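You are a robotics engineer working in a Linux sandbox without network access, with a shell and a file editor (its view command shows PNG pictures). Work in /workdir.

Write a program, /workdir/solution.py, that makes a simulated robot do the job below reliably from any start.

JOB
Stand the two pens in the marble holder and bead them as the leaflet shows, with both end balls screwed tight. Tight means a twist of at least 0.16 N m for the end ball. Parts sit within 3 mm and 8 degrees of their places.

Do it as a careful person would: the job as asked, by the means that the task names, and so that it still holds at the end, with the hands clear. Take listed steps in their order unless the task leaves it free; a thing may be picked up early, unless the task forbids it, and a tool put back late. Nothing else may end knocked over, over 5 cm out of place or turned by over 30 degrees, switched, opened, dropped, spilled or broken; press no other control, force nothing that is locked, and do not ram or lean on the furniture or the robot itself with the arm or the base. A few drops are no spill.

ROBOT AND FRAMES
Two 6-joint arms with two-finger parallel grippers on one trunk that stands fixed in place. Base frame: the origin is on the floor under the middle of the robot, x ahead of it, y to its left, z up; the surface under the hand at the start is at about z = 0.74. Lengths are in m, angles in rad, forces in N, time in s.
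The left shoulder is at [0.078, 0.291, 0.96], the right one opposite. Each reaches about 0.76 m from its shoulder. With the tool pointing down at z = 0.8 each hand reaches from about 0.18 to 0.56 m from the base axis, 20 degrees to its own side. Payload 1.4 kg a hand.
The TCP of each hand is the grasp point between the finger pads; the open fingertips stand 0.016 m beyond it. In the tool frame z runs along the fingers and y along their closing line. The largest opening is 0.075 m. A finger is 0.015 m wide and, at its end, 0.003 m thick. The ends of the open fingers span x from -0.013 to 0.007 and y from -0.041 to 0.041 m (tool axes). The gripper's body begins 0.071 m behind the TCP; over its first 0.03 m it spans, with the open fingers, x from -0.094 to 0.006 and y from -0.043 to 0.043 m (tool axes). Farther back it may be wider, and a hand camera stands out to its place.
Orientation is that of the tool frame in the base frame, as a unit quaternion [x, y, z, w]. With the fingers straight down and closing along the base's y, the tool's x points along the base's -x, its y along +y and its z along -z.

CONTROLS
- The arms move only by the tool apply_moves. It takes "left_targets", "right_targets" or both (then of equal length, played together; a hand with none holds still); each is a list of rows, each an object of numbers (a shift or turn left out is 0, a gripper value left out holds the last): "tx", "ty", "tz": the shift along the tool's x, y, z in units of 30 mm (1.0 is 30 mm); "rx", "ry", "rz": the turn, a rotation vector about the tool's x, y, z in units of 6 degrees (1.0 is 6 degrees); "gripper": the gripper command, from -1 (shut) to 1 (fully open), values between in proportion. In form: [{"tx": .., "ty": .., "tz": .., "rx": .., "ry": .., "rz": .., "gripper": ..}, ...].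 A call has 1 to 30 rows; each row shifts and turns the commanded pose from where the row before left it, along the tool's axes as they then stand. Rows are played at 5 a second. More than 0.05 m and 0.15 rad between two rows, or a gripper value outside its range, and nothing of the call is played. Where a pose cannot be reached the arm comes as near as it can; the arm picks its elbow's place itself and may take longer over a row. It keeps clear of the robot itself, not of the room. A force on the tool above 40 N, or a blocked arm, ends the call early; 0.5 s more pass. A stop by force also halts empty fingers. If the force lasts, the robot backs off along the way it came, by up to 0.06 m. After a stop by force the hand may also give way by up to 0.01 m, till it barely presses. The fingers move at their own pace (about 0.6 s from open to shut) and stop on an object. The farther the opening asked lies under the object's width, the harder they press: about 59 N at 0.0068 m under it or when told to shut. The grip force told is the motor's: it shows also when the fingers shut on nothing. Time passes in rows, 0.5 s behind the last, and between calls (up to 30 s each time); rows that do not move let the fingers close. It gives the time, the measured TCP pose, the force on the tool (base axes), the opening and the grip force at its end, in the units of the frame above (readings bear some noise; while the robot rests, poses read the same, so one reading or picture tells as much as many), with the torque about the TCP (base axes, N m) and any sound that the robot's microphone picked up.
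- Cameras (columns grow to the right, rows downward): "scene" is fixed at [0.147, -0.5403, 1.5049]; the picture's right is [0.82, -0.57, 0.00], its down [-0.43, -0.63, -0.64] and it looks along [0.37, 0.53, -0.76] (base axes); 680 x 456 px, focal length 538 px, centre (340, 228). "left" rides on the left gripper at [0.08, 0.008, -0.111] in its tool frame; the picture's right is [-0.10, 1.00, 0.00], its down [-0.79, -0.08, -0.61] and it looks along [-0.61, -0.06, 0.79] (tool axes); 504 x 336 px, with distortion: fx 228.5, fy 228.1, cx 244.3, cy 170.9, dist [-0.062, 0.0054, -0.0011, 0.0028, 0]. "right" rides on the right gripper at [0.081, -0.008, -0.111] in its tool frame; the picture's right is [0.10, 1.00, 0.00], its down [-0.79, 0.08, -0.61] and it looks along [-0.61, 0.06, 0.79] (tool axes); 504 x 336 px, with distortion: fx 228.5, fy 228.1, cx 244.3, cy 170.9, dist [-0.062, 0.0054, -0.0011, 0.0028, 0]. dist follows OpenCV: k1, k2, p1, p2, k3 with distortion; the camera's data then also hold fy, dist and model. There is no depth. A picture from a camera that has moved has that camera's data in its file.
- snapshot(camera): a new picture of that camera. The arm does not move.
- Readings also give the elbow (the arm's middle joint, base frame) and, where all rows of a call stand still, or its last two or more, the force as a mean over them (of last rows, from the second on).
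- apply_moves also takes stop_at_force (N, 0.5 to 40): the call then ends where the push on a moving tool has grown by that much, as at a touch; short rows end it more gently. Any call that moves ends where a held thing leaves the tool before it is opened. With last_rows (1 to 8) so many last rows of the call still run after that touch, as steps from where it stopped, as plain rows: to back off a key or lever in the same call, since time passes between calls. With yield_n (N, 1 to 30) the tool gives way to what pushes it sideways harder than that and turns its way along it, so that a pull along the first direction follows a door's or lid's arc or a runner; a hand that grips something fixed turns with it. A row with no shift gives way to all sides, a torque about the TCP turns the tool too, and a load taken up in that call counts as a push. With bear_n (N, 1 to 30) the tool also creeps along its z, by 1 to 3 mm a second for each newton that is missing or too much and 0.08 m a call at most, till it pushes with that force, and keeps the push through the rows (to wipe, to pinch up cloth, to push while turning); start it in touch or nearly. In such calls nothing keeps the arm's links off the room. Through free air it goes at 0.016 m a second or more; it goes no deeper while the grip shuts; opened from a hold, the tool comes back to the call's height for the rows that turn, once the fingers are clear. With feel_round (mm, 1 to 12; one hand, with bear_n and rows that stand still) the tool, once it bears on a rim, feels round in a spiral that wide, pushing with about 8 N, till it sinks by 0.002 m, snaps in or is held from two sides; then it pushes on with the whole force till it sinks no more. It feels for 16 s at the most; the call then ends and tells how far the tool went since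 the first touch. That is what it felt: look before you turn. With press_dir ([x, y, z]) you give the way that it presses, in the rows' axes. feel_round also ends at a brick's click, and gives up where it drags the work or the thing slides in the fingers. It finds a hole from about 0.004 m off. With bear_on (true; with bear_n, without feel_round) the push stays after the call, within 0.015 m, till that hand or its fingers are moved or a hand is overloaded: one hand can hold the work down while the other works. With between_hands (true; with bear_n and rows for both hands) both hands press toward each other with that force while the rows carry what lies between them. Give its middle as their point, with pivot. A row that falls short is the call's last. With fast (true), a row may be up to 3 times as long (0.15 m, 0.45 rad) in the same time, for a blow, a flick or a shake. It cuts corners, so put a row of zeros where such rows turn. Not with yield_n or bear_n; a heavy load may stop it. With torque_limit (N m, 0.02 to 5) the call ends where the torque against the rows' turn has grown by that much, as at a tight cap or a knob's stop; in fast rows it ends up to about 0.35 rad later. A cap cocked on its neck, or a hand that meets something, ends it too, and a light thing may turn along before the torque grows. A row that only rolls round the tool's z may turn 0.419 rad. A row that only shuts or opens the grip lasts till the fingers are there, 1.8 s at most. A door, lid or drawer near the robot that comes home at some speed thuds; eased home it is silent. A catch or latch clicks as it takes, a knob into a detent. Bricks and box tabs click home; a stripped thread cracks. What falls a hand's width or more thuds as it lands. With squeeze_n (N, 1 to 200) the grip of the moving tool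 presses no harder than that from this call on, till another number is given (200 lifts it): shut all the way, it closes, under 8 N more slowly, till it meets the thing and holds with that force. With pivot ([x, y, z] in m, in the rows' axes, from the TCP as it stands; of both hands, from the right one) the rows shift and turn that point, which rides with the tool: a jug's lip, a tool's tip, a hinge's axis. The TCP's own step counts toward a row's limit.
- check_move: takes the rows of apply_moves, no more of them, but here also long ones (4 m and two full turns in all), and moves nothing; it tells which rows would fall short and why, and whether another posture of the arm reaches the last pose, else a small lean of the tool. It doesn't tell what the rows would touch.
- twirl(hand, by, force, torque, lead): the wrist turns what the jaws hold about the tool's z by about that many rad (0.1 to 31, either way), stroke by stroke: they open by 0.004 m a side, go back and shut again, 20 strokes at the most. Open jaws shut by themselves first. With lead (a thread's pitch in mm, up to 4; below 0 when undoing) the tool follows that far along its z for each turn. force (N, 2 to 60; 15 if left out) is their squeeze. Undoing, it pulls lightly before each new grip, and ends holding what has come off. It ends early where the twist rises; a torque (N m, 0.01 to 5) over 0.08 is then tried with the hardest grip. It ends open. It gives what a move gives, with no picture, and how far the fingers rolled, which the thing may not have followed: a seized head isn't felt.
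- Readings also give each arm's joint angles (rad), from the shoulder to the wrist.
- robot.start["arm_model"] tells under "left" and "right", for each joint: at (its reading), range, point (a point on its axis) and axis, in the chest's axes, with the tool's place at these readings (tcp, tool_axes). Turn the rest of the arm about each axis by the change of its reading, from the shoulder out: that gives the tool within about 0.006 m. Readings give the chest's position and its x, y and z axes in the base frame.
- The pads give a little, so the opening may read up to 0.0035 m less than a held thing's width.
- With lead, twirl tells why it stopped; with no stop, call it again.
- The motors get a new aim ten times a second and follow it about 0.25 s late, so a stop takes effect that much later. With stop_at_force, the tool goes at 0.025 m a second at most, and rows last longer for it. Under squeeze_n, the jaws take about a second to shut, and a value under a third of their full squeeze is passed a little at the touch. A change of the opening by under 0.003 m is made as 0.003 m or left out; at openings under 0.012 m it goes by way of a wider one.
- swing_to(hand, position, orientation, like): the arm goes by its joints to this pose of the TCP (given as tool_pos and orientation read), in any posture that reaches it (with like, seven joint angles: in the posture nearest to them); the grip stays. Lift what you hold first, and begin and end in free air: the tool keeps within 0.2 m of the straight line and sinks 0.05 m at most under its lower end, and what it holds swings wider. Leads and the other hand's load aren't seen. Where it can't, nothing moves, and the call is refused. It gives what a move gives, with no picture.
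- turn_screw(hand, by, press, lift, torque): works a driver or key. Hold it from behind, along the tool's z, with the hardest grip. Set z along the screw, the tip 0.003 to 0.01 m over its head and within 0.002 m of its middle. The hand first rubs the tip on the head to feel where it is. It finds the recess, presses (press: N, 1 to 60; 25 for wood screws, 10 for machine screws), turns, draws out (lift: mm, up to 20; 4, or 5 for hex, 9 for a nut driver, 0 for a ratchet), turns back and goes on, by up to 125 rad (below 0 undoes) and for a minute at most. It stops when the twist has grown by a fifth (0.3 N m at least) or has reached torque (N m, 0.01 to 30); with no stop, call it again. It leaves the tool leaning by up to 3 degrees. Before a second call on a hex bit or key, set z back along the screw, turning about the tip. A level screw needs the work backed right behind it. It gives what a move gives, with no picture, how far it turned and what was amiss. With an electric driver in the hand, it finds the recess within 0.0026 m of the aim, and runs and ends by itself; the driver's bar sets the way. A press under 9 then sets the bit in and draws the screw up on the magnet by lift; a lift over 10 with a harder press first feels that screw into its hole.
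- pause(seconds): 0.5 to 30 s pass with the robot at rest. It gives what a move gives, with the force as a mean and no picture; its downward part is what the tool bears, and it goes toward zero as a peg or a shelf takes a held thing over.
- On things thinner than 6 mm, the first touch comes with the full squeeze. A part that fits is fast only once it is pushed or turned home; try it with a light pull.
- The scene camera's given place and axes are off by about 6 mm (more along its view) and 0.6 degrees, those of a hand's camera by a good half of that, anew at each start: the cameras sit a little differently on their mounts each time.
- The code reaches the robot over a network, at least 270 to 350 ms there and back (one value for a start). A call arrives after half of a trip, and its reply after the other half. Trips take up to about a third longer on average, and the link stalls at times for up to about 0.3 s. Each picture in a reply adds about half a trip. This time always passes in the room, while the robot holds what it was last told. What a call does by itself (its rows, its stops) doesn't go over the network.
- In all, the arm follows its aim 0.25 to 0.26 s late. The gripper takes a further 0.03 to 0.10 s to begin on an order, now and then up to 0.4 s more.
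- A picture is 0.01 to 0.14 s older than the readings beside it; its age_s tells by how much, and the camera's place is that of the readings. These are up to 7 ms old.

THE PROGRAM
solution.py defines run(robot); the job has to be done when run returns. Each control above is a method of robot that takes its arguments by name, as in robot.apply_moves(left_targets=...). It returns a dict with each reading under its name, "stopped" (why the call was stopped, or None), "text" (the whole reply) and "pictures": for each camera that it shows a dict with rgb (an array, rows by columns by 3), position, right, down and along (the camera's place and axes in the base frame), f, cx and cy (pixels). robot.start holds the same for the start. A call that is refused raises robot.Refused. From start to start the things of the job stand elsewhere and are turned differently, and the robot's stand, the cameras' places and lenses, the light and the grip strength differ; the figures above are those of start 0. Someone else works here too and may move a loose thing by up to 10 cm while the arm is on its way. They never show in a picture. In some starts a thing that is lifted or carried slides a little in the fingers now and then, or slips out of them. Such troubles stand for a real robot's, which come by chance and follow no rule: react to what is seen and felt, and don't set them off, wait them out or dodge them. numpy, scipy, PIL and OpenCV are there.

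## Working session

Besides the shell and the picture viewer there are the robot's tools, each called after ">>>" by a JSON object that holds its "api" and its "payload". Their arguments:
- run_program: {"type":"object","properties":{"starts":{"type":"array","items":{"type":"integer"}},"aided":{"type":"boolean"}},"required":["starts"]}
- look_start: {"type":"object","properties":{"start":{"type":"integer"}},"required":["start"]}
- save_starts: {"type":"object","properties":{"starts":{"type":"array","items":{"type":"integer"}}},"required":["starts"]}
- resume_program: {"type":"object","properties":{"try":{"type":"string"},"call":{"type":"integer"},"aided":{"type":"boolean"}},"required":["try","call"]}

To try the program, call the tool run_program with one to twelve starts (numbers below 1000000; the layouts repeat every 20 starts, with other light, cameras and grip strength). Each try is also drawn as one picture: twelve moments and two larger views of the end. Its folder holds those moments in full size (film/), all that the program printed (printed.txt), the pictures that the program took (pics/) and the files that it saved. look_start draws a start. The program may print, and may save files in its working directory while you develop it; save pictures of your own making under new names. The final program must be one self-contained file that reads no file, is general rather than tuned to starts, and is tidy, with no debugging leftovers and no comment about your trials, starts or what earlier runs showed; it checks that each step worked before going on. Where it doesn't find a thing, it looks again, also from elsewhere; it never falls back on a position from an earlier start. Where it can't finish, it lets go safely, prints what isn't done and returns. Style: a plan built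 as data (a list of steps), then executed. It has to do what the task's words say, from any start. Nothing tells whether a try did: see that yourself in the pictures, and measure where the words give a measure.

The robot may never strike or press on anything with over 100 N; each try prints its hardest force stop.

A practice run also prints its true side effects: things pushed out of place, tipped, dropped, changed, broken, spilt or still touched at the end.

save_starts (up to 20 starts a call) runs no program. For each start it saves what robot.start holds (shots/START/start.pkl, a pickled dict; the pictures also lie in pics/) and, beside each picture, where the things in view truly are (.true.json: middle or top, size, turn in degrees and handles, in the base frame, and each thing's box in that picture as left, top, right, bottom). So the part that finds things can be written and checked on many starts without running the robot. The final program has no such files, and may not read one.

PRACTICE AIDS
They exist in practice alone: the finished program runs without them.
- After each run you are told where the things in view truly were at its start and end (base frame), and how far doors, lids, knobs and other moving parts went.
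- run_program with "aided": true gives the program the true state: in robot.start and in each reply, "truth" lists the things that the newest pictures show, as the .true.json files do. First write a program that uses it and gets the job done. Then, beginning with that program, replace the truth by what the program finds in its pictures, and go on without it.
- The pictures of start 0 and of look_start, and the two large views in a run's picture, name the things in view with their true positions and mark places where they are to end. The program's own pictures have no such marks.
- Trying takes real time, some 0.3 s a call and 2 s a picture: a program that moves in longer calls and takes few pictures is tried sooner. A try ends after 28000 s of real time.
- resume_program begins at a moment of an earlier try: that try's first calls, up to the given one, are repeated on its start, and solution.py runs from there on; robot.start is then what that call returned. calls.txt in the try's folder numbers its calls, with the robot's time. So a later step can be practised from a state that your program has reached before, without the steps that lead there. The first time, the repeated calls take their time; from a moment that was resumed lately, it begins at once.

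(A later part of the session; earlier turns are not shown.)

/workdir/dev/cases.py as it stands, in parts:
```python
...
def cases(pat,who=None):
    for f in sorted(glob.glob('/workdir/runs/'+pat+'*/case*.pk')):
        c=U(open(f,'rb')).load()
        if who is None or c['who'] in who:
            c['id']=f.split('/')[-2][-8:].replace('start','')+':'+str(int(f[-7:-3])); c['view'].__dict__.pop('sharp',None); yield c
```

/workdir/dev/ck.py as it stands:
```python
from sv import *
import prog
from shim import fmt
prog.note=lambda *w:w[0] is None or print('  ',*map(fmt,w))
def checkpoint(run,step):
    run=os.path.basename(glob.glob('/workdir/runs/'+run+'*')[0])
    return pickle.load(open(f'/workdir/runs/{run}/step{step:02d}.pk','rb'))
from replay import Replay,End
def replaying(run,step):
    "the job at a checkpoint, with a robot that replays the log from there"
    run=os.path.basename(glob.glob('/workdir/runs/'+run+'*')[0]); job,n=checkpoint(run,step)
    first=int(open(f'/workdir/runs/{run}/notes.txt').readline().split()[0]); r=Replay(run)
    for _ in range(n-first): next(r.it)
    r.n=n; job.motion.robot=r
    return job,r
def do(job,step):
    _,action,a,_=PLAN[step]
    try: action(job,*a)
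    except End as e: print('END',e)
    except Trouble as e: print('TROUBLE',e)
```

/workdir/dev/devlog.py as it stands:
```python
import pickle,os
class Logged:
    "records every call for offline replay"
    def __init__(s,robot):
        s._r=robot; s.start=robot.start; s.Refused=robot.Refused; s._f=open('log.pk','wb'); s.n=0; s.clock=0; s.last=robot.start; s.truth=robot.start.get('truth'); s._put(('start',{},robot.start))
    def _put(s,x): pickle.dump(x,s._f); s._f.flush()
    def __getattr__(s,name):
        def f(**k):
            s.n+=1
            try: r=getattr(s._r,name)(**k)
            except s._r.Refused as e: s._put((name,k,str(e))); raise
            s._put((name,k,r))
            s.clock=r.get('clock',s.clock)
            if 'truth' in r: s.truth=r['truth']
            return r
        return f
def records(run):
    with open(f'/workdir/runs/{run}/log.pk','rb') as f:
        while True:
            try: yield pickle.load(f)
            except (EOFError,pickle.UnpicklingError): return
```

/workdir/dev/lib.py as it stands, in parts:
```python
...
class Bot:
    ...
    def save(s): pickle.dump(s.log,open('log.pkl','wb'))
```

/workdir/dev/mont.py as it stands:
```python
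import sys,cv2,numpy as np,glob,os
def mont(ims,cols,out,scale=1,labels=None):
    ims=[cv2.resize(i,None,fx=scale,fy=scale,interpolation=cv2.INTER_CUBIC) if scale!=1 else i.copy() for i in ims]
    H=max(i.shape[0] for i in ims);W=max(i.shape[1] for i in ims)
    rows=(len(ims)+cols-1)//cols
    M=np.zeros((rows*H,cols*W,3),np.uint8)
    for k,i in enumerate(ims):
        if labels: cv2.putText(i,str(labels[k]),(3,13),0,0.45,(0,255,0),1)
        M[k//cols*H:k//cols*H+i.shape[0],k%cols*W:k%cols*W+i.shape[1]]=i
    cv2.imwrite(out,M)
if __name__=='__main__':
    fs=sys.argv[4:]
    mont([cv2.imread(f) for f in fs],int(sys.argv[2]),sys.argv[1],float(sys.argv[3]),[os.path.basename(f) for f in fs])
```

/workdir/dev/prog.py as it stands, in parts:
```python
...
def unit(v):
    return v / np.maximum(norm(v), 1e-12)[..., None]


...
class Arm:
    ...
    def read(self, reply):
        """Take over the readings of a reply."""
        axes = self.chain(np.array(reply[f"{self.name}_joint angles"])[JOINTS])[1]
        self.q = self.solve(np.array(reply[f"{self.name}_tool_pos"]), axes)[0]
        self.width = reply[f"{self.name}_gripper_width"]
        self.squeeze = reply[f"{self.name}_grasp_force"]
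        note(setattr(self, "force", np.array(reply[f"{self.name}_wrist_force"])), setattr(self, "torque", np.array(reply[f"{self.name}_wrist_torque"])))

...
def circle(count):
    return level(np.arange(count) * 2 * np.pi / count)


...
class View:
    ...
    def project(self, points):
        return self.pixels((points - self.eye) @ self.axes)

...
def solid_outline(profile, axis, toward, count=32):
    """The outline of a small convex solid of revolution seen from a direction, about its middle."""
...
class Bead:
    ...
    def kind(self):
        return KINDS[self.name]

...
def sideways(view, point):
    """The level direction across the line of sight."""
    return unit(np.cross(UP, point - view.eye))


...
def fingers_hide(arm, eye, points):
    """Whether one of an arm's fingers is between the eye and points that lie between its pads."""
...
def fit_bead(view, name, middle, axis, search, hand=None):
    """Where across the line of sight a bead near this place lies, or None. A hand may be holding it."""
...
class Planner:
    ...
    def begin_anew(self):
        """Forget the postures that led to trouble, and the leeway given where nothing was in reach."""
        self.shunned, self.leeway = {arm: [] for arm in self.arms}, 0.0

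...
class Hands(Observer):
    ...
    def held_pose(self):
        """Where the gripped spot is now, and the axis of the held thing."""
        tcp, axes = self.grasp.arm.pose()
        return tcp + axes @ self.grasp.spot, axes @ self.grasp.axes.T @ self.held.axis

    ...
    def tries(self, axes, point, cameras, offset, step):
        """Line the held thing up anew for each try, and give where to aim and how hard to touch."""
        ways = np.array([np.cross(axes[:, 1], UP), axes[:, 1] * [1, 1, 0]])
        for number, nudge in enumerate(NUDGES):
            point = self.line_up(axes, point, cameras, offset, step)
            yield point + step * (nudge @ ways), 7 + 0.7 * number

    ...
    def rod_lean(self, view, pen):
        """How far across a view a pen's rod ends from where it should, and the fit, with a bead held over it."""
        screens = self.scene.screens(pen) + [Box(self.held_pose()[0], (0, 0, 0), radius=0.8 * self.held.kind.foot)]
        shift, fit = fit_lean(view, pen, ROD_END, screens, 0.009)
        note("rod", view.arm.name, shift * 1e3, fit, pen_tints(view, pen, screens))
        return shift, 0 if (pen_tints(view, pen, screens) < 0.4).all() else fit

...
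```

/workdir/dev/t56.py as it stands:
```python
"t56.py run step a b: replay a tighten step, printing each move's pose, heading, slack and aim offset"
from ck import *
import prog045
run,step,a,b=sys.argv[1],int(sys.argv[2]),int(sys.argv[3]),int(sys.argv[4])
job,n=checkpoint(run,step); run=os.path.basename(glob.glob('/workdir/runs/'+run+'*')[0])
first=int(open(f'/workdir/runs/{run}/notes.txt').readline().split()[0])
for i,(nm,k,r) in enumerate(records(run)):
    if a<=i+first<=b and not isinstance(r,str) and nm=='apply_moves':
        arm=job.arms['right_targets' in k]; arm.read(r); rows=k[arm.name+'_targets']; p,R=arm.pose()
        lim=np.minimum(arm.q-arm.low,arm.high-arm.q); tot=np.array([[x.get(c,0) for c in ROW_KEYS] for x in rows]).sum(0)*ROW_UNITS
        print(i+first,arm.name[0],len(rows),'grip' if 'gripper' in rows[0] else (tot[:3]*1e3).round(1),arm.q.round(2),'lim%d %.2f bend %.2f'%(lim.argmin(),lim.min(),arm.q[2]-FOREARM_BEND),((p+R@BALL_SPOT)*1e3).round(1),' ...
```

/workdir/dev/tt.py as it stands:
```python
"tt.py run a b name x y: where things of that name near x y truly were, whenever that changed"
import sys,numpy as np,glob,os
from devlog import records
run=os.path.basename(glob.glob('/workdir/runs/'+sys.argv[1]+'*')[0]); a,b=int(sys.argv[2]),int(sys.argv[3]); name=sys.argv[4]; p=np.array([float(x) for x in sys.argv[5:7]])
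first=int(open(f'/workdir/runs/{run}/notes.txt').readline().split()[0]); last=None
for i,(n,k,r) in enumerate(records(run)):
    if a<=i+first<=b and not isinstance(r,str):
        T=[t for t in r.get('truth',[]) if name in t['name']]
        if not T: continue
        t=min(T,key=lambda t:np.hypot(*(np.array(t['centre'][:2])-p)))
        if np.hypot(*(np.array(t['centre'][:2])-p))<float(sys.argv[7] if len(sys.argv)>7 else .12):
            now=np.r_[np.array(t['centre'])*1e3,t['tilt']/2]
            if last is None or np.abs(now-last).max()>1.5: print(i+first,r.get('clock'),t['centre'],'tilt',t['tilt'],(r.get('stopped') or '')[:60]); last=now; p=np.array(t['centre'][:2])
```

```bash
cd /workdir/dev; cat t57.py; cat t63.py; python3 tt.py 047_start153 215 280 disc 0.416 0.07 0.06; python3 t56.py 047_start153 17 866 874
```

```text
"t57.py run step call: clearance along the commanded path of a call, in the scene of the checkpoint"
from ck import *
run,step,call=sys.argv[1],int(sys.argv[2]),int(sys.argv[3])
job,n=checkpoint(run,step); run=os.path.basename(glob.glob('/workdir/runs/'+run+'*')[0])
first=int(open(f'/workdir/runs/{run}/notes.txt').readline().split()[0])
for i,(nm,k,r) in enumerate(records(run)):
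    if i+first==call:
        arm=job.arms['right_targets' in k]; p,R=arm.chain(arm.q)[:2]
        for row in k[arm.name+'_targets']:
            v=np.array([row.get(c,0) for c in ROW_KEYS])*ROW_UNITS
            for s in range(3):
                p=p+R@v[:3]/3; R=R@turn(v[3:]/3); q=arm.solve(p,R)[0]
            print((p*1e3).round(),round(arm.clearance(q,arm.width,job.scene.obstacles())*1e3,1))
        print(r['text'][:300]); break
    if not isinstance(r,str) and nm not in('snapshot','check_move'):
        for a in job.arms: a.read(r)
"t63.py run step call: distance of the arm's balls to the holder and pens along the commanded path of a call"
from ck import *
run,step,call=sys.argv[1],int(sys.argv[2]),int(sys.argv[3])
job,n=checkpoint(run,step); run=os.path.basename(glob.glob('/workdir/runs/'+run+'*')[0]); S=job.scene
first=int(open(f'/workdir/runs/{run}/notes.txt').readline().split()[0]); print(S.holder_pose())
for i,(nm,k,r) in enumerate(records(run)):
    if i+first==call:
        arm=job.arms['right_targets' in k]; p,R=arm.chain(arm.q)[:2]; q=arm.q
        for row in k[arm.name+'_targets']:
            v=np.array([row.get(c,0) for c in ROW_KEYS])*ROW_UNITS
            ch=arm.true_chain(q); m,rad=arm.balls(ch,arm.width)
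            d=[np.min([b.distance(m)-rad for b in B],0) for B in [[S.holder]]+[pen.boxes() for pen in S.pens.values()]]
            print((ch[0]*1e3).round(),q.round(2),[(int(x.argmin()),round(x.min()*1e3)) for x in d],(ch[2][3]*1e3).round())
            p=p+R@v[:3]; R=R@turn(v[3:]); q=arm.solve(p,R)[0]
        break
    if not isinstance(r,str) and nm not in('snapshot','check_move'):
        for a in job.arms: a.read(r)
215 418.9 [0.417, 0.066, 0.918] tilt 0 
218 421.1 [0.412, 0.07, 0.917] tilt 1 
221 423.3 [0.415, 0.07, 0.92] tilt 0 
224 425.8 [0.411, 0.075, 0.912] tilt 0 
226 427.9 [0.412, 0.075, 0.914] tilt 0 
228 431.1 [0.412, 0.075, 0.884] tilt 0 
229 432.4 [0.411, 0.079, 0.804] tilt 90 
866 l 1 grip [0.56 0.58 1.29 1.13 1.7  1.02] lim3 0.41 bend 1.05 [397.7  65.6 912.4] h23 p9.9 [ 2. -1.  0.] 
867 l 1 [-0.  -0.1  0. ] [0.56 0.58 1.29 1.13 1.7  1.04] lim3 0.41 bend 1.05 [398.   65.1 912.4] h25 p10.0 [ 0. -0.  1.] 
868 l 3 [ -2.8  -0.8 -14.7] [0.56 0.57 1.24 1.18 1.7  1.04] lim3 0.35 bend 1.00 [397.4  65.4 926.6] h25 p9.9 [-1.  0. -1.] 
869 l 1 [ -3.4  -1.4 -15.4] [0.56 0.58 1.17 1.25 1.7  1.04] lim3 0.29 bend 0.93 [397.9  65.5 942.8] h25 p9.8 [-6.  4. -2.] 
870 r 1 grip [ 1.04  0.71  2.24 -1.17  2.24  0.25] lim3 0.36 bend 2.00 [396.8  65.5 821.8] h20 p76.4 [-1. -0. -0.] 
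871 r 8 [ -1.2   1.5 -60.4] [ 1.15  0.59  2.44 -1.2   2.35  0.29] lim3 0.33 bend 2.20 [341.8  44.9 832.4] h20 p76.3 [ 1.  1. -3.] 
872 r 20 [  -4.7 -521.4 -131.4] [ 0.89  0.41  2.36 -0.83  2.2   0.23] lim2 0.69 bend 2.12 [415.1 -18.3 856.1] h14 p68.8 [-0.  0. -2.] 
874 r 17 [  21.4 -447.8 -168.6] [ 0.89  0.41  2.37 -0.83  2.2   0.23] lim2 0.69 bend 2.13 [415.2 -18.1 856.1] h14 p68.9 [ 0. -0. -2.] 
```

```bash
cd /workdir/dev; awk '$1>=191 && $1<=235' ../runs/047_start153/notes.txt | cut -c1-130; cat pics.py
```

```text
191 373 confirm right [1 1] False
191 373 CHECKPOINT 8 cpu 42
191 373 STEP thread gold white disc 1
197 386 examined white disc [0.364 0.245 0.759] [0 0 1] 0.0911 2
209 407 picked white disc left [0.2 -0 11.3] 15.4
209 407 watched 0.329 0 -59.9 4
212 415 rod left 0.048 0.355 [1 1]
213 415 rod right 1.58 0.368 [1 1]
217 419 bead white disc left 1 0.344 1 [0.731 0.15 0.207]
217 419 rod left 0.485 0.368 [1 1]
217 419 bead white disc right 0.531 0.516 1 [2.6 -0.3 -3.5]
217 419 rod right 2.28 0.37 [1 1]
217 419 line up [-3.2 5.2 0.5]
220 421 bead white disc left 1 0.398 1 [0.551 0.063 0.206]
220 421 rod left 1.76 0.378 [1 1]
220 421 bead white disc right 0.531 0.432 1 [0.4 0.2 -1.6]
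220 421 rod right 1.96 0.373 [1 1]
220 421 line up [2.4 -0.3 1.1]
223 423 bead white disc left 1 0.373 1 [0.751 0.105 0.263]
223 423 rod left 1.45 0.365 [1 1]
223 423 bead white disc right 0.531 0.457 0.412 [5.1 -1 -4.9]
223 423 rod right 2.44 0.361 [1 1]
223 423 line up [-3.8 4.5 -1.3]
227 429 before [-0 -0.1 -5.4] [0.501 -0.865 0]
228 431 lowered 0.759 [-1.7 0.9 -0.3] [0.1 0.2 -35.2]
232 435 confirm right [1 1 1] False
232 435 CHECKPOINT 9 cpu 44
232 435 STEP thread gold green melon 2
"pics.py out cols scale run:call[,call..] ...: montage of logged snapshots, turned upright"
import sys,cv2; from mont import mont; from devlog import records
import numpy as np,glob,os
ims=[];lab=[]
for a in sys.argv[4:]:
    run,calls=a.split(':'); run=os.path.basename(glob.glob('/workdir/runs/'+run+'*')[0]); calls=[int(c) for c in calls.split(',')]
    first=int(open(f'/workdir/runs/{run}/notes.txt').readline().split()[0])
    for i,(n,k,r) in enumerate(records(run)):
        if i+first in calls and n=='snapshot': ims.append(np.ascontiguousarray(r['pictures'][k['camera']]['rgb'][::-1,::-1,::-1])); lab.append(f"{run} {i+first} {k['camera']}")
mont(ims,int(sys.argv[2]),'/workdir/tmp/'+sys.argv[1],float(sys.argv[3]),lab)
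```

```bash
cd /workdir/dev; python3 pics.py a.png 3 1.0 047_start153:216,217,223,232,279,285
```

```text
(no output)
```

View /workdir/tmp/a.png

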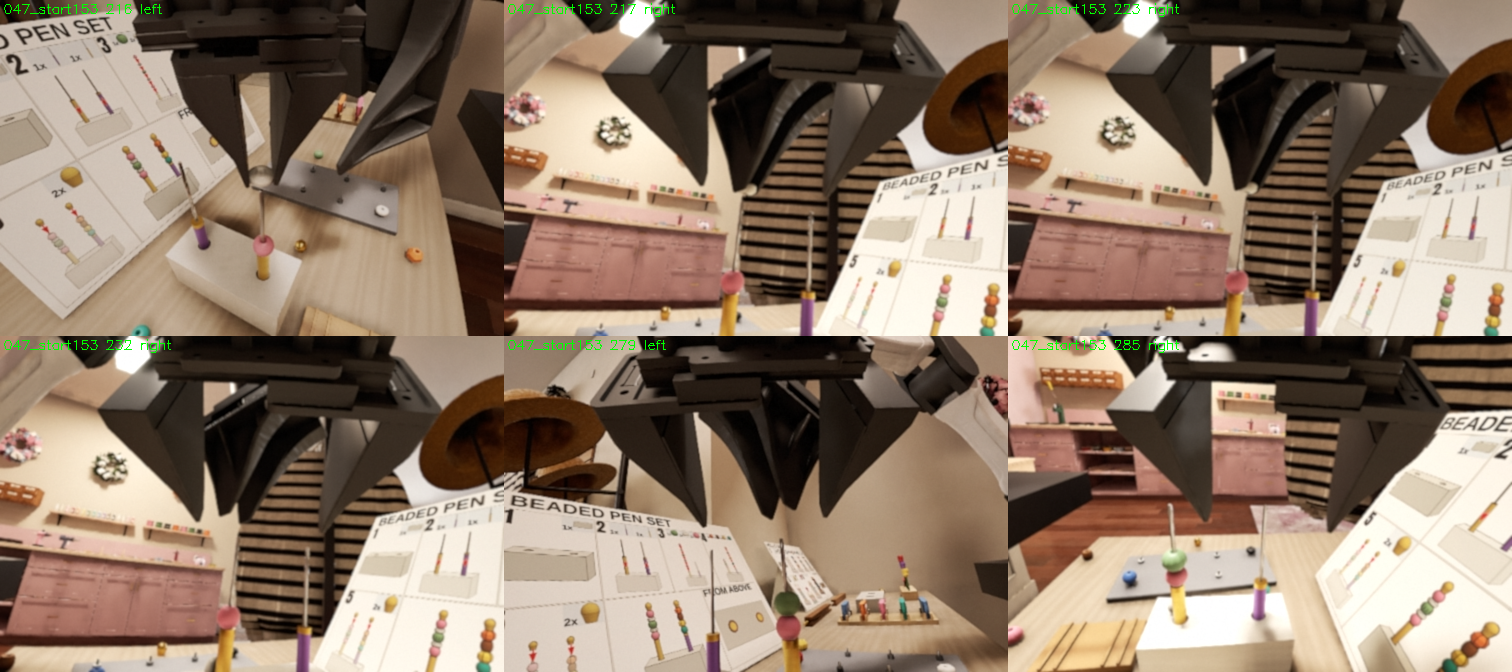

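```bash
cd /workdir/dev; grep -n "STEP thread gold pink round 4" ../runs/047_start145/notes.txt | head -2; awk '/STEP thread gold pink round 4/{c++} c==1' ../runs/047_start145/notes.txt | cut -c1-130 | head -70
```

```text
223:464 843 STEP thread gold pink round 4
240:578 1122 STEP thread gold pink round 4
464 843 STEP thread gold pink round 4
474 868 beads [('pink round', [23.6])]
481 886 beads [('pink round', [21.5, 27.3, 34.2])]
487 897 beads [('pink round', [18.5, 22.5, 26.1])]
495 921 beads [('pink round', [35.2, 75.9, 79.5])]
503 940 beads [('pink round', [23.1, 23.6, 28.5])]
510 956 beads [('pink round', [9.3, 23.1, 25.6])]
522 987 beads [('pink round', [18.1, 18.4, 20.3])]
529 1005 beads [('pink round', [21.0, 37.3, 38.0])]
535 1016 beads [('pink round', [22.6, 23.7, 26.9])]
543 1040 beads [('pink round', [72.9, 76.8, 77.6])]
551 1060 beads [('pink round', [22.8, 23.1, 25.9])]
558 1076 beads [('pink round', [21.8, 25.2, 31.8])]
566 1098 beads [('pink round', [23.2, 33.3, 37.4])]
572 1110 beads [('pink round', [27.9, 52.9, 59.7])]
578 1122 beads [('pink round', [57.0, 64.0, 67.9])]
578 1122 PRINT Trouble: it is nowhere to be seen.
```

```bash
cd /workdir/dev; sed -n 1,222p ../runs/047_start145/notes.txt | grep -n "STEP\|PRINT\|lowered\|confirm\|DOUBT\|picked" | cut -c1-120
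```

```text
2:0 0 STEP survey
12:44 75 STEP check_holder
15:47 103 STEP find_hidden
17:47 103 STEP bring_holder_in_reach
24:70 152 STEP clear_the_way
26:70 152 STEP stand gold 1
31:85 185 picked gold left [-0.8 0 12.3] 2
44:107 223 confirm right [1] False
46:107 223 STEP stand purple -1
51:124 253 picked purple left [-1 0 5.5] 2
81:164 311 confirm right [1] False
83:164 311 STEP thread gold pink round 0
85:188 364 picked pink round right [1 0 11.4] 16.4
89:212 412 picked pink round right [0.3 0 10.7] 16.4
93:217 424 DOUBT
107:232 454 lowered -0.516 [1.3 -0.8 1.6] [0 0.1 -36.5]
108:236 458 confirm left [1 0.267] False
110:242 469 confirm right [1 0] True
111:244 473 confirm right [1 0.067] True
112:246 478 confirm right [1 0] True
113:246 478 PRINT Trouble: the pink round is not on the gold pen.
114:246 478 STEP thread gold pink round 0
122:267 518 PRINT Trouble: the fingers met something on the way down.
123:267 518 STEP thread gold pink round 0
131:295 572 picked pink round right [0.9 0 11.4] 16.6
151:314 599 lowered 0.138 [2 -0.3 1.4] [0.5 0 -35.9]
152:318 603 confirm left [1 1] False
154:318 603 STEP thread gold white disc 1
156:337 640 picked white disc right [-0.3 0 9.6] 16
176:357 668 lowered 0.435 [-0.5 0.5 0.9] [-0.9 -0 -35.6]
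177:361 672 confirm left [1 1 1] False
179:361 672 STEP thread gold green melon 2
181:379 708 picked green melon right [0.2 -0 11.6] 18.8
196:393 727 lowered -0.846 [-3.7 -0.1 -0.1] [0.1 0 -36.8]
197:397 732 confirm left [1 1 1 1] False
199:397 732 STEP thread gold white disc 3
201:418 764 picked white disc left [-1 -0 9] 16
205:445 817 picked white disc right [-1.6 -0 14] 16
220:460 838 lowered 1.37 [-0.4 0.5 1.3] [-0.1 0.1 -34.6]
221:464 843 confirm left [1 1 1 1 1] False
```

```bash
cd /workdir/dev; sed -n '84,112p' ../runs/047_start145/notes.txt | cut -c1-130; python3 tt.py 047_start145 205 240 "round" 0.45 -0.25 0.15; python3 tt.py 047_start145 200 240 "beadable" 0.45 -0.25 0.03; python3 pics.py a.png 3 1.0 047_start145:216,217,227,228,229,230,236
```

```text
173 341 examined pink round [0.608 -0.142 0.749] [-0.958 0.27 0.099] -0.1 4
188 364 picked pink round right [1 0 11.4] 16.4
192 379 stopped stopped in row 7 (right hand): the force on the tool changed by as much as was asked; the commanded pose now lies 
193 380 stopped stopped in row 2 (right hand): the force on the tool changed by as much as was asked; the commanded pose now lies 
201 391 examined pink round [0.34 -0.002 0.748] [0 0 1] 0.173 2
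212 412 picked pink round right [0.3 0 10.7] 16.4
212 412 watched 0.33 0 29.9 4
216 424 rod right 1.52 0.393 [1]
217 424 rod left -8.21 0.39 [1]
217 424 DOUBT
220 430 track [0.2 4.4 21.4] 0.458
220 430 watched 0.33 0 29.9 4
226 446 bead pink round right 1 0.642 1 [-0.024 0.736 0.444]
226 446 rod right -0.336 0.39 [1]
226 446 bead pink round left 0.531 0.608 1 [2.1 -0.3 -0.4]
226 446 rod left -3.98 0.341 [1]
226 446 line up [-6.8 -6.5 -0.7]
229 449 bead pink round right 1 0.633 1 [-0.105 0.765 0.392]
229 449 rod right -1.3 0.402 [1]
229 449 bead pink round left 0.562 0.59 1 [1.5 -0.3 -0.6]
229 449 rod left -2.83 0.338 [1]
229 449 line up [1.4 -0.4 1.3]
231 452 before [0.1 -0.2 -4.4] [0.867 0.499 -0]
232 454 lowered -0.516 [1.3 -0.8 1.6] [0 0.1 -36.5]
236 458 confirm left [1 0.267] False
240 467 track [0.9 -2.6 -13.9] 0.488
242 469 confirm right [1 0] True
244 473 confirm right [1 0.067] True
246 478 confirm right [1 0] True
213 417.5 [0.45, -0.252, 0.943] tilt 0 
222 439.5 [0.45, -0.25, 0.946] tilt 1 
224 446.4 [0.451, -0.249, 0.924] tilt 0 
227 448.7 [0.444, -0.254, 0.922] tilt 1 
230 450.8 [0.445, -0.255, 0.92] tilt 0 
232 454.0 [0.446, -0.256, 0.887] tilt 0 
200 391.4 [0.45, -0.25, 0.827] tilt 0 
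```

View /workdir/tmp/a.png

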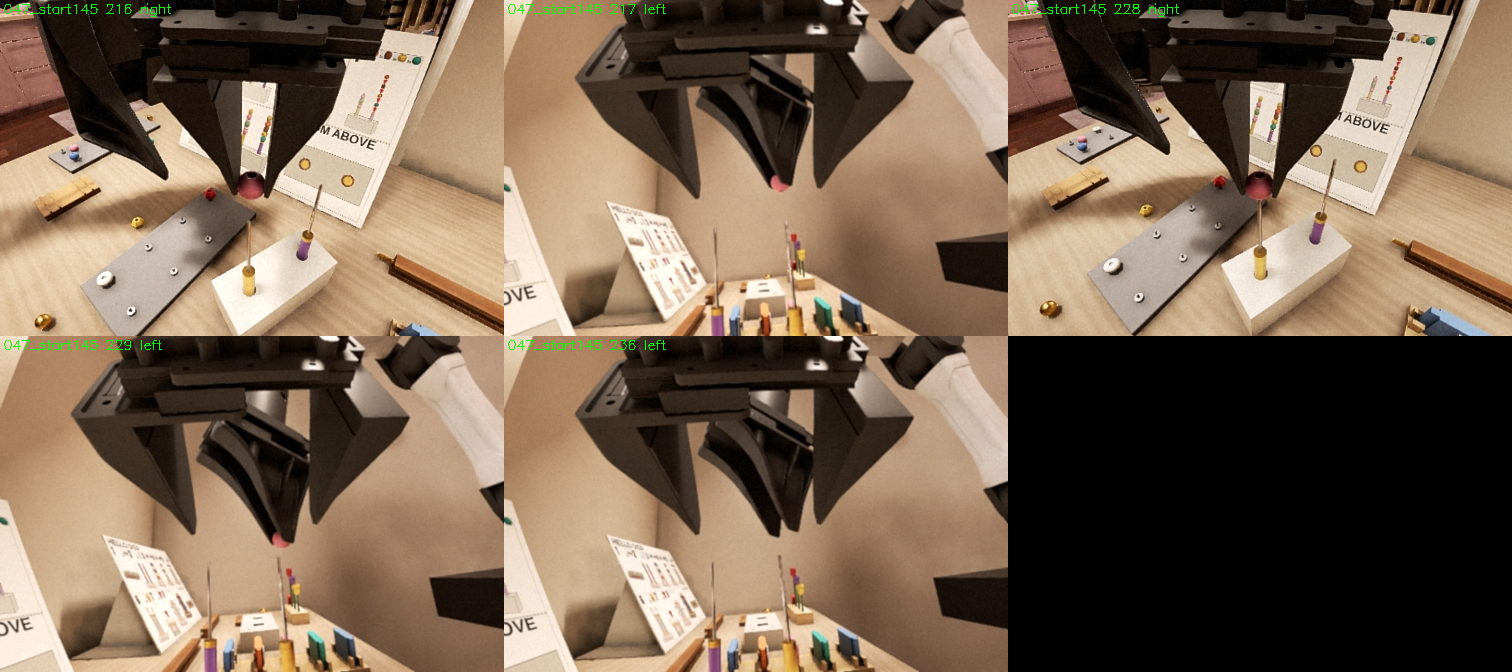

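```bash
cd /workdir/dev; cat cases.py; cat ../src/p2a_view.py | sed -n 1,183p; python3 - <<'E'
from ck import *
import cases
for n,k,r in records('047_start145'):
    if n=='snapshot' and len(r['truth'])>3: print(r['truth'][:4]); break
E
```

```text
from ck import *
class U(pickle.Unpickler):
    def persistent_load(s,i): return None
def cases(pat,who=None):
    for f in sorted(glob.glob('/workdir/runs/'+pat+'*/case*.pk')):
        c=U(open(f,'rb')).load()
        if who is None or c['who'] in who:
            c['id']=f.split('/')[-2][-8:].replace('start','')+':'+str(int(f[-7:-3])); c['view'].__dict__.pop('sharp',None); yield c


# ----------------------------------------------------------------------------------------------
# Pictures
# ----------------------------------------------------------------------------------------------

# In the tool frame, with y counted from the pad: a finger's corners, and its outline in the picture.
FINGER_CORNERS = np.array([[0.006, 0.003, 0.016], [0.006, 0, 0.016], [-0.007, 0, 0.016],
                           [0.006, 0.027, -0.052], [0.006, 0.027, -0.08], [0.006, 0, -0.08],
                           [-0.03, 0, -0.02], [-0.09, 0, -0.06]])
PALM_CORNERS = np.array([[0.006, y, z] for y in (-0.05, 0.05) for z in (-0.06, -0.11)])
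FINGER_OUTLINE = np.array([[5.2, 23.6, -49.0], [5.2, 8.4, -11.3], [5.2, 3.8, 15.0], [5.2, 2.6, 16.6],
                           [-4.5, 0, 14.5], [-15.2, 0, 0.7], [-36.2, 0, -31.3]]) / 1000

PIXEL = 1 / 228

# Log colours to redness, blueness and lightness. Lightness counts less, as shadows change it.
TO_TONE = np.array([[1, -1, 0], [0, -1, 1], [0.12, 0.16, 0.07]], np.float32)
BLACK_LEVEL, SHADE_PIVOT = np.float32(16), 850
SHADE_POWERS = np.geomspace(6, 0.6, 24)[:, None]**[0.94, 1.0, 1.06]


def climb(score, start, steps, rounds=5, first=2):
    """The best point of a vectorised score, and its value, searched on ever finer grids."""
    best, steps = np.array(start, float), np.array(steps, float)
    for reach in [first] + [2 if len(steps) < 4 else 1] * rounds:
        options = best + np.stack(grid(*[np.arange(-reach, reach + 1)] * len(steps)), -1) * steps
        values = np.concatenate([score(part) for part in np.array_split(options, len(options) // 300 + 1)])
        best, steps = options[np.argmax(values)], steps * (0.4 if len(steps) < 4 else 0.65)
    return best, values.max()


def circle(count):
    return level(np.arange(count) * 2 * np.pi / count)


def pick_pixels(image, pixels):
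    """The image's values at these pixel positions; zero outside it."""
    flat = np.zeros(((pixels.size // 2048 + 1) * 1024, 2), np.float32)
    flat[:pixels.size // 2] = pixels.reshape(-1, 2)
    values = cv2.remap(image, flat.reshape(-1, 1024, 2), None, cv2.INTER_LINEAR)
    values = values.reshape((-1,) + image.shape[2:])[:pixels.size // 2]
    return values.reshape(pixels.shape[:-1] + image.shape[2:])


class View:
    """A picture from a hand camera, with the readings at which it was taken."""

    def __init__(self, arm, other, picture):
        self.arm, self.q, self.width = arm, arm.q.copy(), arm.width
        middles, radii = other.balls(other.true_chain(other.q), other.width)
        load = np.arange(len(other.load)) + 2 * len(FINGER_BALLS) + len(PALM_BALLS)
        self.other_arm = np.delete(middles, load, 0), np.delete(radii, load)
        self.rgb = np.ascontiguousarray(picture["rgb"], np.uint8)
        self.focal = np.array([picture["f"], picture["fy"]], np.float32)
        self.middle = np.array([picture["cx"], picture["cy"]], np.float32)
        self.distortion = [float(k) for k in picture["dist"]]
        self.place()

    def place(self):
        self.eye, self.axes = self.arm.camera(self.q)

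    def pixels(self, local):
        """Pixel positions of points given in the camera's own frame."""
        x, y, z = np.moveaxis(local.astype(np.float32), -1, 0)
        behind = z < 0.3 * (np.abs(x) + np.abs(y))
        z = np.where(behind, np.float32(1), z)
        x, y = np.where(behind, np.float32(3), x / z), y / z
        k1, k2, p1, p2, k3 = self.distortion
        r2 = x * x + y * y
        scale = 1 + r2 * (k1 + r2 * (k2 + r2 * k3)) + 2 * (p1 * y + p2 * x)
        return np.stack([x * scale + p2 * r2, y * scale + p1 * r2], -1) * self.focal + self.middle

    def project(self, points):
        return self.pixels((points - self.eye) @ self.axes)

    def ray_to(self, points):
        return unit((points - self.eye) @ self.axes)

    @cached_property
    def open_area(self):
        """1 where the own hand leaves the picture free, else 0."""
        point, lens = self.arm.mount()
        area = np.ones(self.rgb.shape[:2], np.uint8)
        finger = FINGER_CORNERS + [0, self.width / 2, 0]
        for corners in (finger, finger * [1, -1, 1], PALM_CORNERS):
            outline = self.pixels((corners - point) @ lens).round().astype(np.int32)
            cv2.fillConvexPoly(area, cv2.convexHull(outline), 0)
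        return cv2.erode(area, np.ones((3, 3), np.uint8), borderValue=0)

    @cached_property
    def clear_area(self):
        """Like open_area, but also without the other arm."""
        area = self.open_area.copy()
        middles, radii = self.other_arm
        rims = middles[:, None] + 1.2 * radii[:, None, None] * (circle(8) @ self.axes.T)
        for rim in rims[(((rims - self.eye) @ self.axes)[..., 2] > 0.4 * norm(rims - self.eye)).all(-1)]:
            cv2.fillConvexPoly(area, cv2.convexHull(self.project(rim).round().astype(np.int32)), 0)
        return area

    def shows(self, points, screens=()):
        """Which points are in the picture and hidden neither by an arm nor by one of the boxes."""
        seen = np.array(pick_pixels(self.clear_area, self.project(points)) > 0)
        for box in screens:
            seen[seen.copy()] = ~box.hides(self.eye, points[seen])
        return seen

    def tones(self, blur):
        """The picture in tones, counted from that of the table."""
        return cv2.GaussianBlur(self.tone_of(self.rgb), (0, 0), blur)

    def tone_of(self, colours):
        return np.log(colours + BLACK_LEVEL) @ TO_TONE.T - self.arm.table_tone

    def shades(self, tone):
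        """The tones that a thing of this tone takes on, from deep shade to glaring light."""
        colour = np.maximum(np.exp(np.linalg.solve(TO_TONE, tone + self.arm.table_tone)) - BLACK_LEVEL, 1)
        return self.tone_of(SHADE_PIVOT * (colour / SHADE_PIVOT)**SHADE_POWERS)

    @cached_property
    def sharp(self):
        return self.tones(0.6)

    def forget(self):
        """Drop the picture itself; the readings stay for the calibration."""
        for name in ("rgb", "open_area", "clear_area", "sharp"):
            self.__dict__.pop(name, None)


def fit_mount(views):
    """How far the camera sits from its given place, told by the outline of the open fingers."""
    view = views[0]
    point, lens = view.arm.mount_read
    share = np.linspace(0.05, 0.95, 10)[:, None]
    edges, outward = [], []
    for side in (1, -1):
        corners = (FINGER_OUTLINE + [0, view.width / 2, 0]) * [1, side, 1] - point
        for a, b in zip(corners, corners[1:]):
            along = unit(view.pixels(b @ lens) - view.pixels(a @ lens))
            edges += list(a + share * (b - a))
            outward += [side * along[::-1] * [-1, 1]] * len(share)
    backdrop = np.percentile([v.rgb.mean(-1) for v in views], 70, axis=0).astype(np.float32)
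    shift = np.zeros(3)
    for blur, step, reach in ((3.0, 0.002, 7), (1.0, 0.0005, 3)):
        slope = np.dstack(np.gradient(cv2.GaussianBlur(backdrop, (0, 0), blur))[::-1])
        shift = climb(lambda shifts: dot(pick_pixels(slope, view.pixels((edges - shifts[:, None]) @ lens)),
                                         outward).mean(-1), shift, [step] * 3, 3, reach)[0]
    return shift


def edge_score(view, points, normals, gap=1.0, weights=1.0, paired=False):
    """How sharply the tone changes across an outline, given as points and normals in space.

    If its two halves are paired as the sides of something long, the weaker side counts for both.
    """
    rays = points - view.eye
    across = normals - rays * (dot(normals, rays) / dot(rays, rays))[..., None]
    across = unit(across) * (norm(rays) * PIXEL * gap)[..., None]
    inner, outer = (pick_pixels(view.sharp, view.project(points + way)) for way in (-across, across))
    step = norm(inner - outer)
    if paired:
        step = 0.2 * step + 0.8 * np.minimum(step, np.roll(step, step.shape[-1] // 2, -1))
    return (weights * step / (step + 0.2)).mean(-1)


def solid_outline(profile, axis, toward, count=32):
    """The outline of a small convex solid of revolution seen from a direction, about its middle."""
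    ways = circle(count) @ frame_along(toward).T
    along = (axis @ ways.T)[..., None]
    support = (along * profile[:, 0] + np.sqrt(np.maximum(1 - along**2, 0)) * profile[:, 1]).max(-1)
    reach = support[..., None, :] / np.maximum(ways @ ways.T, 1e-3)
    return reach.min(-1)[..., None] * ways, ways[reach.argmin(-1)]


def measure(view, middle, outline, search, weights=1.0):
    """Shift an outline across the line of sight to where it fits best. Gives that place and the fit."""
    points, normals = outline
    across = frame_along(unit(view.eye - middle))[:, :2].T
    step = 0.7 * PIXEL * norm(view.eye - middle)
    shift, fit = climb(lambda shifts: edge_score(
        view, middle + (shifts @ across)[:, None] + points, normals, weights=weights),
        [0, 0], [step, step], 2, int(search / step) + 1)
    return middle + shift @ across, fit
[{'name': 'marble pen holder', 'centre': [0.501, -0.267, 0.768], 'size': [0.13, 0.06, 0.056], 'yaw': -37.0, 'tilt': 0, 'foot_top_z': [0.74, 0.796]}, {'name': 'beadable pen', 'centre': [0.375, 0.088, 0.758], 'size': [0.011, 0.011, 0.162], 'yaw': 180.0, 'tilt': 90, 'foot_top_z': [0.751, 0.764]}, {'name': 'round bead', 'centre': [0.616, -0.143, 0.748], 'size': [0.018, 0.018, 0.016], 'yaw': 125.0, 'tilt': 75, 'foot_top_z': [0.736, 0.761]}, {'name': 'disc bead', 'centre': [0.51, 0.271, 0.759], 'size': [0.017, 0.017, 0.008], 'yaw': -85.0, 'tilt': 0, 'foot_top_z': [0.755, 0.763]}]
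```

```bash
cd /workdir/dev; cat > t68.py <<'E'
"collects the line-up pictures of beads with the tool place at which the threading then worked"
from cases import *
prog.note=lambda *a:None
out=[]
for d in sorted(glob.glob('/workdir/runs/04[567]*/notes.txt')):
    run=d.split('/')[-2]; L=[l.split() for l in open(d)]; L=[l for l in L if l and l[0].isdigit()]; first=int(L[0][0])
    spans=[]; start=None; before=None
    for l in L:
        if l[2]=='watched': start=int(l[0]); before=None; tries=[]
        if l[2]=='before': before=int(l[0]); tries.append(before)
        if l[2]=='confirm' and before and start: spans.append((start,before,list(tries))); before=None
    want={t for s in spans for t in s[2]}; reads={}
    for i,(n,k,r) in enumerate(records(run)):
        if n=='apply_moves' and not isinstance(r,str): last={k:v for k,v in r.items() if k!='pictures'}
        if i+first in want: reads[i+first]=last
    for c in cases(run,('line_up',)):
        n=int(c['id'].split(':')[1]); job=c['job']
        s=[s for s in spans if s[0]<=n<=s[1]]
        if not s or not isinstance(job.held,Bead): continue
        arm=job.grasp.arm; q=arm.q.copy(); w=arm.width; arm.read(reads[s[0][1]]); good=job.held_pose()[0]; arm.q=q; arm.width=w
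        job.calibration.views=[]; job.calibration.marks=[]
        for b in job.scene.beads: b.mark.sightings=[]
        job.held.mark.sightings=[]
        c.update(good=good,run=run,n=n,span=s[0],tryno=sum(t<n for t in s[0][2])); c['view'].__dict__.pop('open_area',None); c['view'].__dict__.pop('clear_area',None); c['truth']=None
        out.append(c)
    print(run,len(out),flush=True)
pickle.dump(out,open('/workdir/tmp/lineups.pk','wb'))
E
timeout 570 python3 t68.py | tail -3; ls -la ../tmp/lineups.pk; free -g; df -h /workdir | tail -1
```

```text
047_start154 1572
047_start155 1656
047_start156 1712
-rw-r--r-- 1 agent agent 905266319 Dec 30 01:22 ../tmp/lineups.pk
               total        used        free      shared  buff/cache   available
Mem:               3           0           1           0           1           3
Swap:              0           0           0
/dev/vda        252G   12G   70G  15% /
```

```bash
cd /workdir/dev; cat > t69.py <<'E'
"errors of the line-up measures against where the threading worked"
from cases import *
prog.note=lambda *a:None
def load():
    C=pickle.load(open('/workdir/tmp/lineups.pk','rb'))
    for c in C: c['job'].planner.begin_anew()
    return C
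def errs(c):
    job,v=c['job'],c['view']; pen=job.scene.pens[c['step'][0]]; arm=job.grasp.arm; held=job.held_pose()[0]; side=sideways(v,held)
    mid=fit_bead(v,job.held.name,*job.held_pose(),0.004,arm); shift,fit=job.rod_lean(v,pen); v.__dict__.pop('sharp',None); v.__dict__.pop('open_area',None); v.__dict__.pop('clear_area',None)
    prior=dot(pen.at(ROD_END)-c['good'],side)
    if mid is None: return [v.arm is arm,prior*1e3,np.nan,np.nan,shift*1e3,fit,np.nan]
    b=dot(mid-held,side)
    return [v.arm is arm,prior*1e3,b*1e3,(mid-held)[2]*1e3,shift*1e3,fit,(prior+shift-b)*1e3]
if __name__=='__main__':
    C=load(); E=np.array([errs(c) for c in C],float); np.save('/workdir/tmp/E.npy',E)
    bad=np.array([(c['run'],c['span'][1]) in(('047_start145',231),('047_start153',227)) for c in C])
    for own in(1,0):
        e=E[(E[:,0]==own)&~bad]; print('own' if own else 'watch',len(e),'none',np.isnan(e[:,6]).sum(),'lowfit',(e[:,5]<0.2).sum())
        for k,nm in((1,'prior'),(2,'bead side'),(3,'bead z'),(4,'rod'),(6,'err')): print('  ',nm,np.nanpercentile(np.abs(e[:,k]),[50,80,90,95,99,100]).round(1))
    seen=set()
    for c,e in zip(C,E):
        if abs(e[6])>3.0 and e[5]>0.2 and (c['run'],c['span'][1]) not in seen: seen.add((c['run'],c['span'][1])); print(c['id'],c['step'],c['tryno'],len(c['span'][2]),e.round(1))
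E
timeout 570 python3 t69.py
```

```text
own 851 none 1 lowfit 2
   prior [1.4 2.9 4.1 4.8 6.1 7.9]
   bead side [0.3 0.5 0.7 1.  1.4 4. ]
   bead z [0.6 1.1 1.5 2.1 3.4 4.4]
   rod [1.4 2.6 3.6 4.4 6.8 9.5]
   err [0.5 1.6 2.4 3.3 5.  7.1]
watch 851 none 34 lowfit 0
   prior [1.7 3.3 4.1 5.3 6.  6. ]
   bead side [1.1 2.2 2.9 3.7 4.6 5.1]
   bead z [1.  1.9 2.4 2.9 3.8 5. ]
   rod [ 1.5  2.9  3.5  4.5  5.4 10.2]
   err [0.7 1.8 2.8 4.5 6.2 7.9]
100:518 ('purple', 'orange hexagon', 3) 0 3 [1.  2.1 0.1 1.7 1.3 0.5 3.3]
100:574 ('gold', 'end ball', 5) 0 2 [ 0.   1.2 -1.2  1.1  1.7  0.5  4.1]
100:828 ('purple', 'end ball', 4) 0 5 [ 1.   0.2  0.1  0.3 -3.5  0.6 -3.4]
111:629 ('purple', 'orange hexagon', 3) 0 6 [ 1.   4.   0.5  0.4 -0.5  0.5  3.1]
118:266 ('gold', 'white disc', 1) 1 3 [ 1.  -5.2  0.6 -0.1  2.7  0.5 -3.1]
118:720 ('purple', 'orange hexagon', 3) 0 4 [ 1.   0.2  0.5  0.6 -3.   0.6 -3.3]
122:244 ('gold', 'green melon', 2) 1 3 [ 0.   0.6  2.7 -0.5 -1.6  0.4 -3.6]
122:520 ('purple', 'orange hexagon', 3) 0 4 [ 0.  -3.3  3.4 -1.8 10.2  0.4  3.6]
123:175 ('gold', 'white disc', 1) 0 2 [ 0.  -3.8  1.9  1.7  2.2  0.5 -3.5]
123:258 ('gold', 'white disc', 3) 0 2 [ 0.  -5.4  3.5 -1.   5.1  0.5 -3.7]
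123:387 ('purple', 'yellow hexagon', 1) 0 3 [ 0.   0.3  3.6  1.2 -1.5  0.6 -4.7]
127:522 ('gold', 'end ball', 5) 0 2 [ 0.  -0.3  2.6  3.1 -1.1  0.5 -4. ]
128:292 ('gold', 'white disc', 3) 0 2 [ 0.   1.7 -1.7 -0.3  1.1  0.5  4.5]
128:335 ('gold', 'pink round', 4) 0 5 [ 1.  -2.3  0.1 -0.9 -2.4  0.4 -4.8]
128:515 ('purple', 'brown barrel', 2) 1 3 [ 0.   2.2 -1.1  2.2 -0.3  0.4  3. ]
128:559 ('purple', 'orange hexagon', 3) 0 3 [ 1.   5.5  0.8 -0.3 -1.3  0.5  3.3]
136:475 ('purple', 'yellow hexagon', 1) 0 2 [ 1.   2.9 -0.8 -1.   0.   0.4  3.8]
136:565 ('purple', 'orange hexagon', 3) 0 5 [ 1.   1.6  1.  -0.6 -4.7  0.5 -4.1]
137:350 ('gold', 'pink round', 4) 0 5 [ 1.  -3.4  0.5  0.9 -0.3  0.5 -4.2]
137:521 ('purple', 'yellow hexagon', 1) 3 8 [ 1.   1.5  0.8  0.7 -3.9  0.5 -3.3]
137:603 ('purple', 'brown barrel', 2) 0 4 [ 0.   5.9  0.7  0.7 -1.3  0.6  3.9]
139:214 ('gold', 'green melon', 2) 0 3 [ 1.  -0.3 -0.3 -0.1  2.9  0.4  3. ]
139:599 ('purple', 'orange hexagon', 3) 0 2 [ 0.  -3.2  1.9  0.9  1.4  0.6 -3.7]
141:399 ('purple', 'teal round', 0) 4 6 [ 1.   4.5  0.4 -0.7 -0.9  0.5  3.2]
142:174 ('gold', 'white disc', 1) 0 2 [ 1.   0.2  4.  -0.9 -1.5  0.5 -5.3]
142:849 ('purple', 'end ball', 4) 0 7 [ 1.   2.   0.1 -3.5  2.   0.6  3.8]
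149:390 ('purple', 'yellow hexagon', 1) 0 1 [ 1.   1.5 -0.2 -0.  -5.   0.4 -3.2]
149:732 ('purple', 'end ball', 4) 0 8 [ 0.   5.4 -0.6 -1.8 -2.1  0.6  3.9]
150:167 ('gold', 'pink round', 0) 0 2 [ 1.   0.8 -0.2 -0.9  2.1  0.5  3.2]
150:437 ('gold', 'white disc', 3) 0 6 [ 1.   4.7  0.  -0.5 -1.5  0.5  3.2]
150:608 ('purple', 'teal round', 0) 1 3 [ 0.   2.8  0.1 -1.3  0.4  0.5  3.2]
153:220 ('gold', 'white disc', 1) 0 1 [ 0.  -7.2 -0.4 -1.6  2.   0.4 -4.9]
153:309 ('gold', 'white disc', 3) 0 3 [ 1.  -0.9  0.5  0.  -2.   0.4 -3.3]
155:331 ('gold', 'green melon', 2) 0 2 [ 1.   2.3  0.5  1.2 -7.1  0.2 -5.3]
```

```bash
cd /workdir/dev; cat > t70.py <<'E'
"t70.py ids: zoomed line-up pictures with the fitted bead and pen"
from t69 import *
from mont import mont
import cv2
C={c['id']:c for c in load()}; ims=[]
for i in sys.argv[1:]:
    c=C[i]; job,v=c['job'],c['view']; pen=job.scene.pens[c['step'][0]]; arm=job.grasp.arm; held,axis=job.held_pose(); side=sideways(v,held)
    mid=fit_bead(v,job.held.name,held,axis,0.004,arm); shift,fit=job.rod_lean(v,pen)
    Z=4; p=v.project(pen.at(0.04)); x0,y0=int(p[0])-35,int(p[1])-75
    im=cv2.resize(cv2.copyMakeBorder(v.rgb[...,::-1],100,100,100,100,0)[y0+100:y0+250,x0+100:x0+170],None,fx=Z,fy=Z,interpolation=cv2.INTER_CUBIC)
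    def dot_(P,col,r=1):
        for q in np.atleast_2d(v.project(P)): cv2.circle(im,tuple(((q-[x0,y0]+.5)*Z).astype(int).tolist()),r,col,-1)
    if mid is not None:
        pts=solid_outline(job.held.kind.profile,axis,unit(v.eye-held))[0]; dot_((mid+pts)[~fingers_hide(arm,v.eye,held+pts)],(0,255,0))
    dot_(pen.at(ROD_END+0.003)+shift*side,(0,0,255),2); dot_(pen.at(np.array([[ROD_END+0.005],[-0.035]])),(255,255,0),2)
    ims.append(np.ascontiguousarray(im[::-1,::-1]))
mont(ims,6,'/workdir/tmp/a.png',1.0,sys.argv[1:])
E
python3 t70.py 123:175 123:258 123:387 128:292 139:599 137:603 122:244 153:220 145:226 142:174 155:331 149:732
```

```text
(no output)
```

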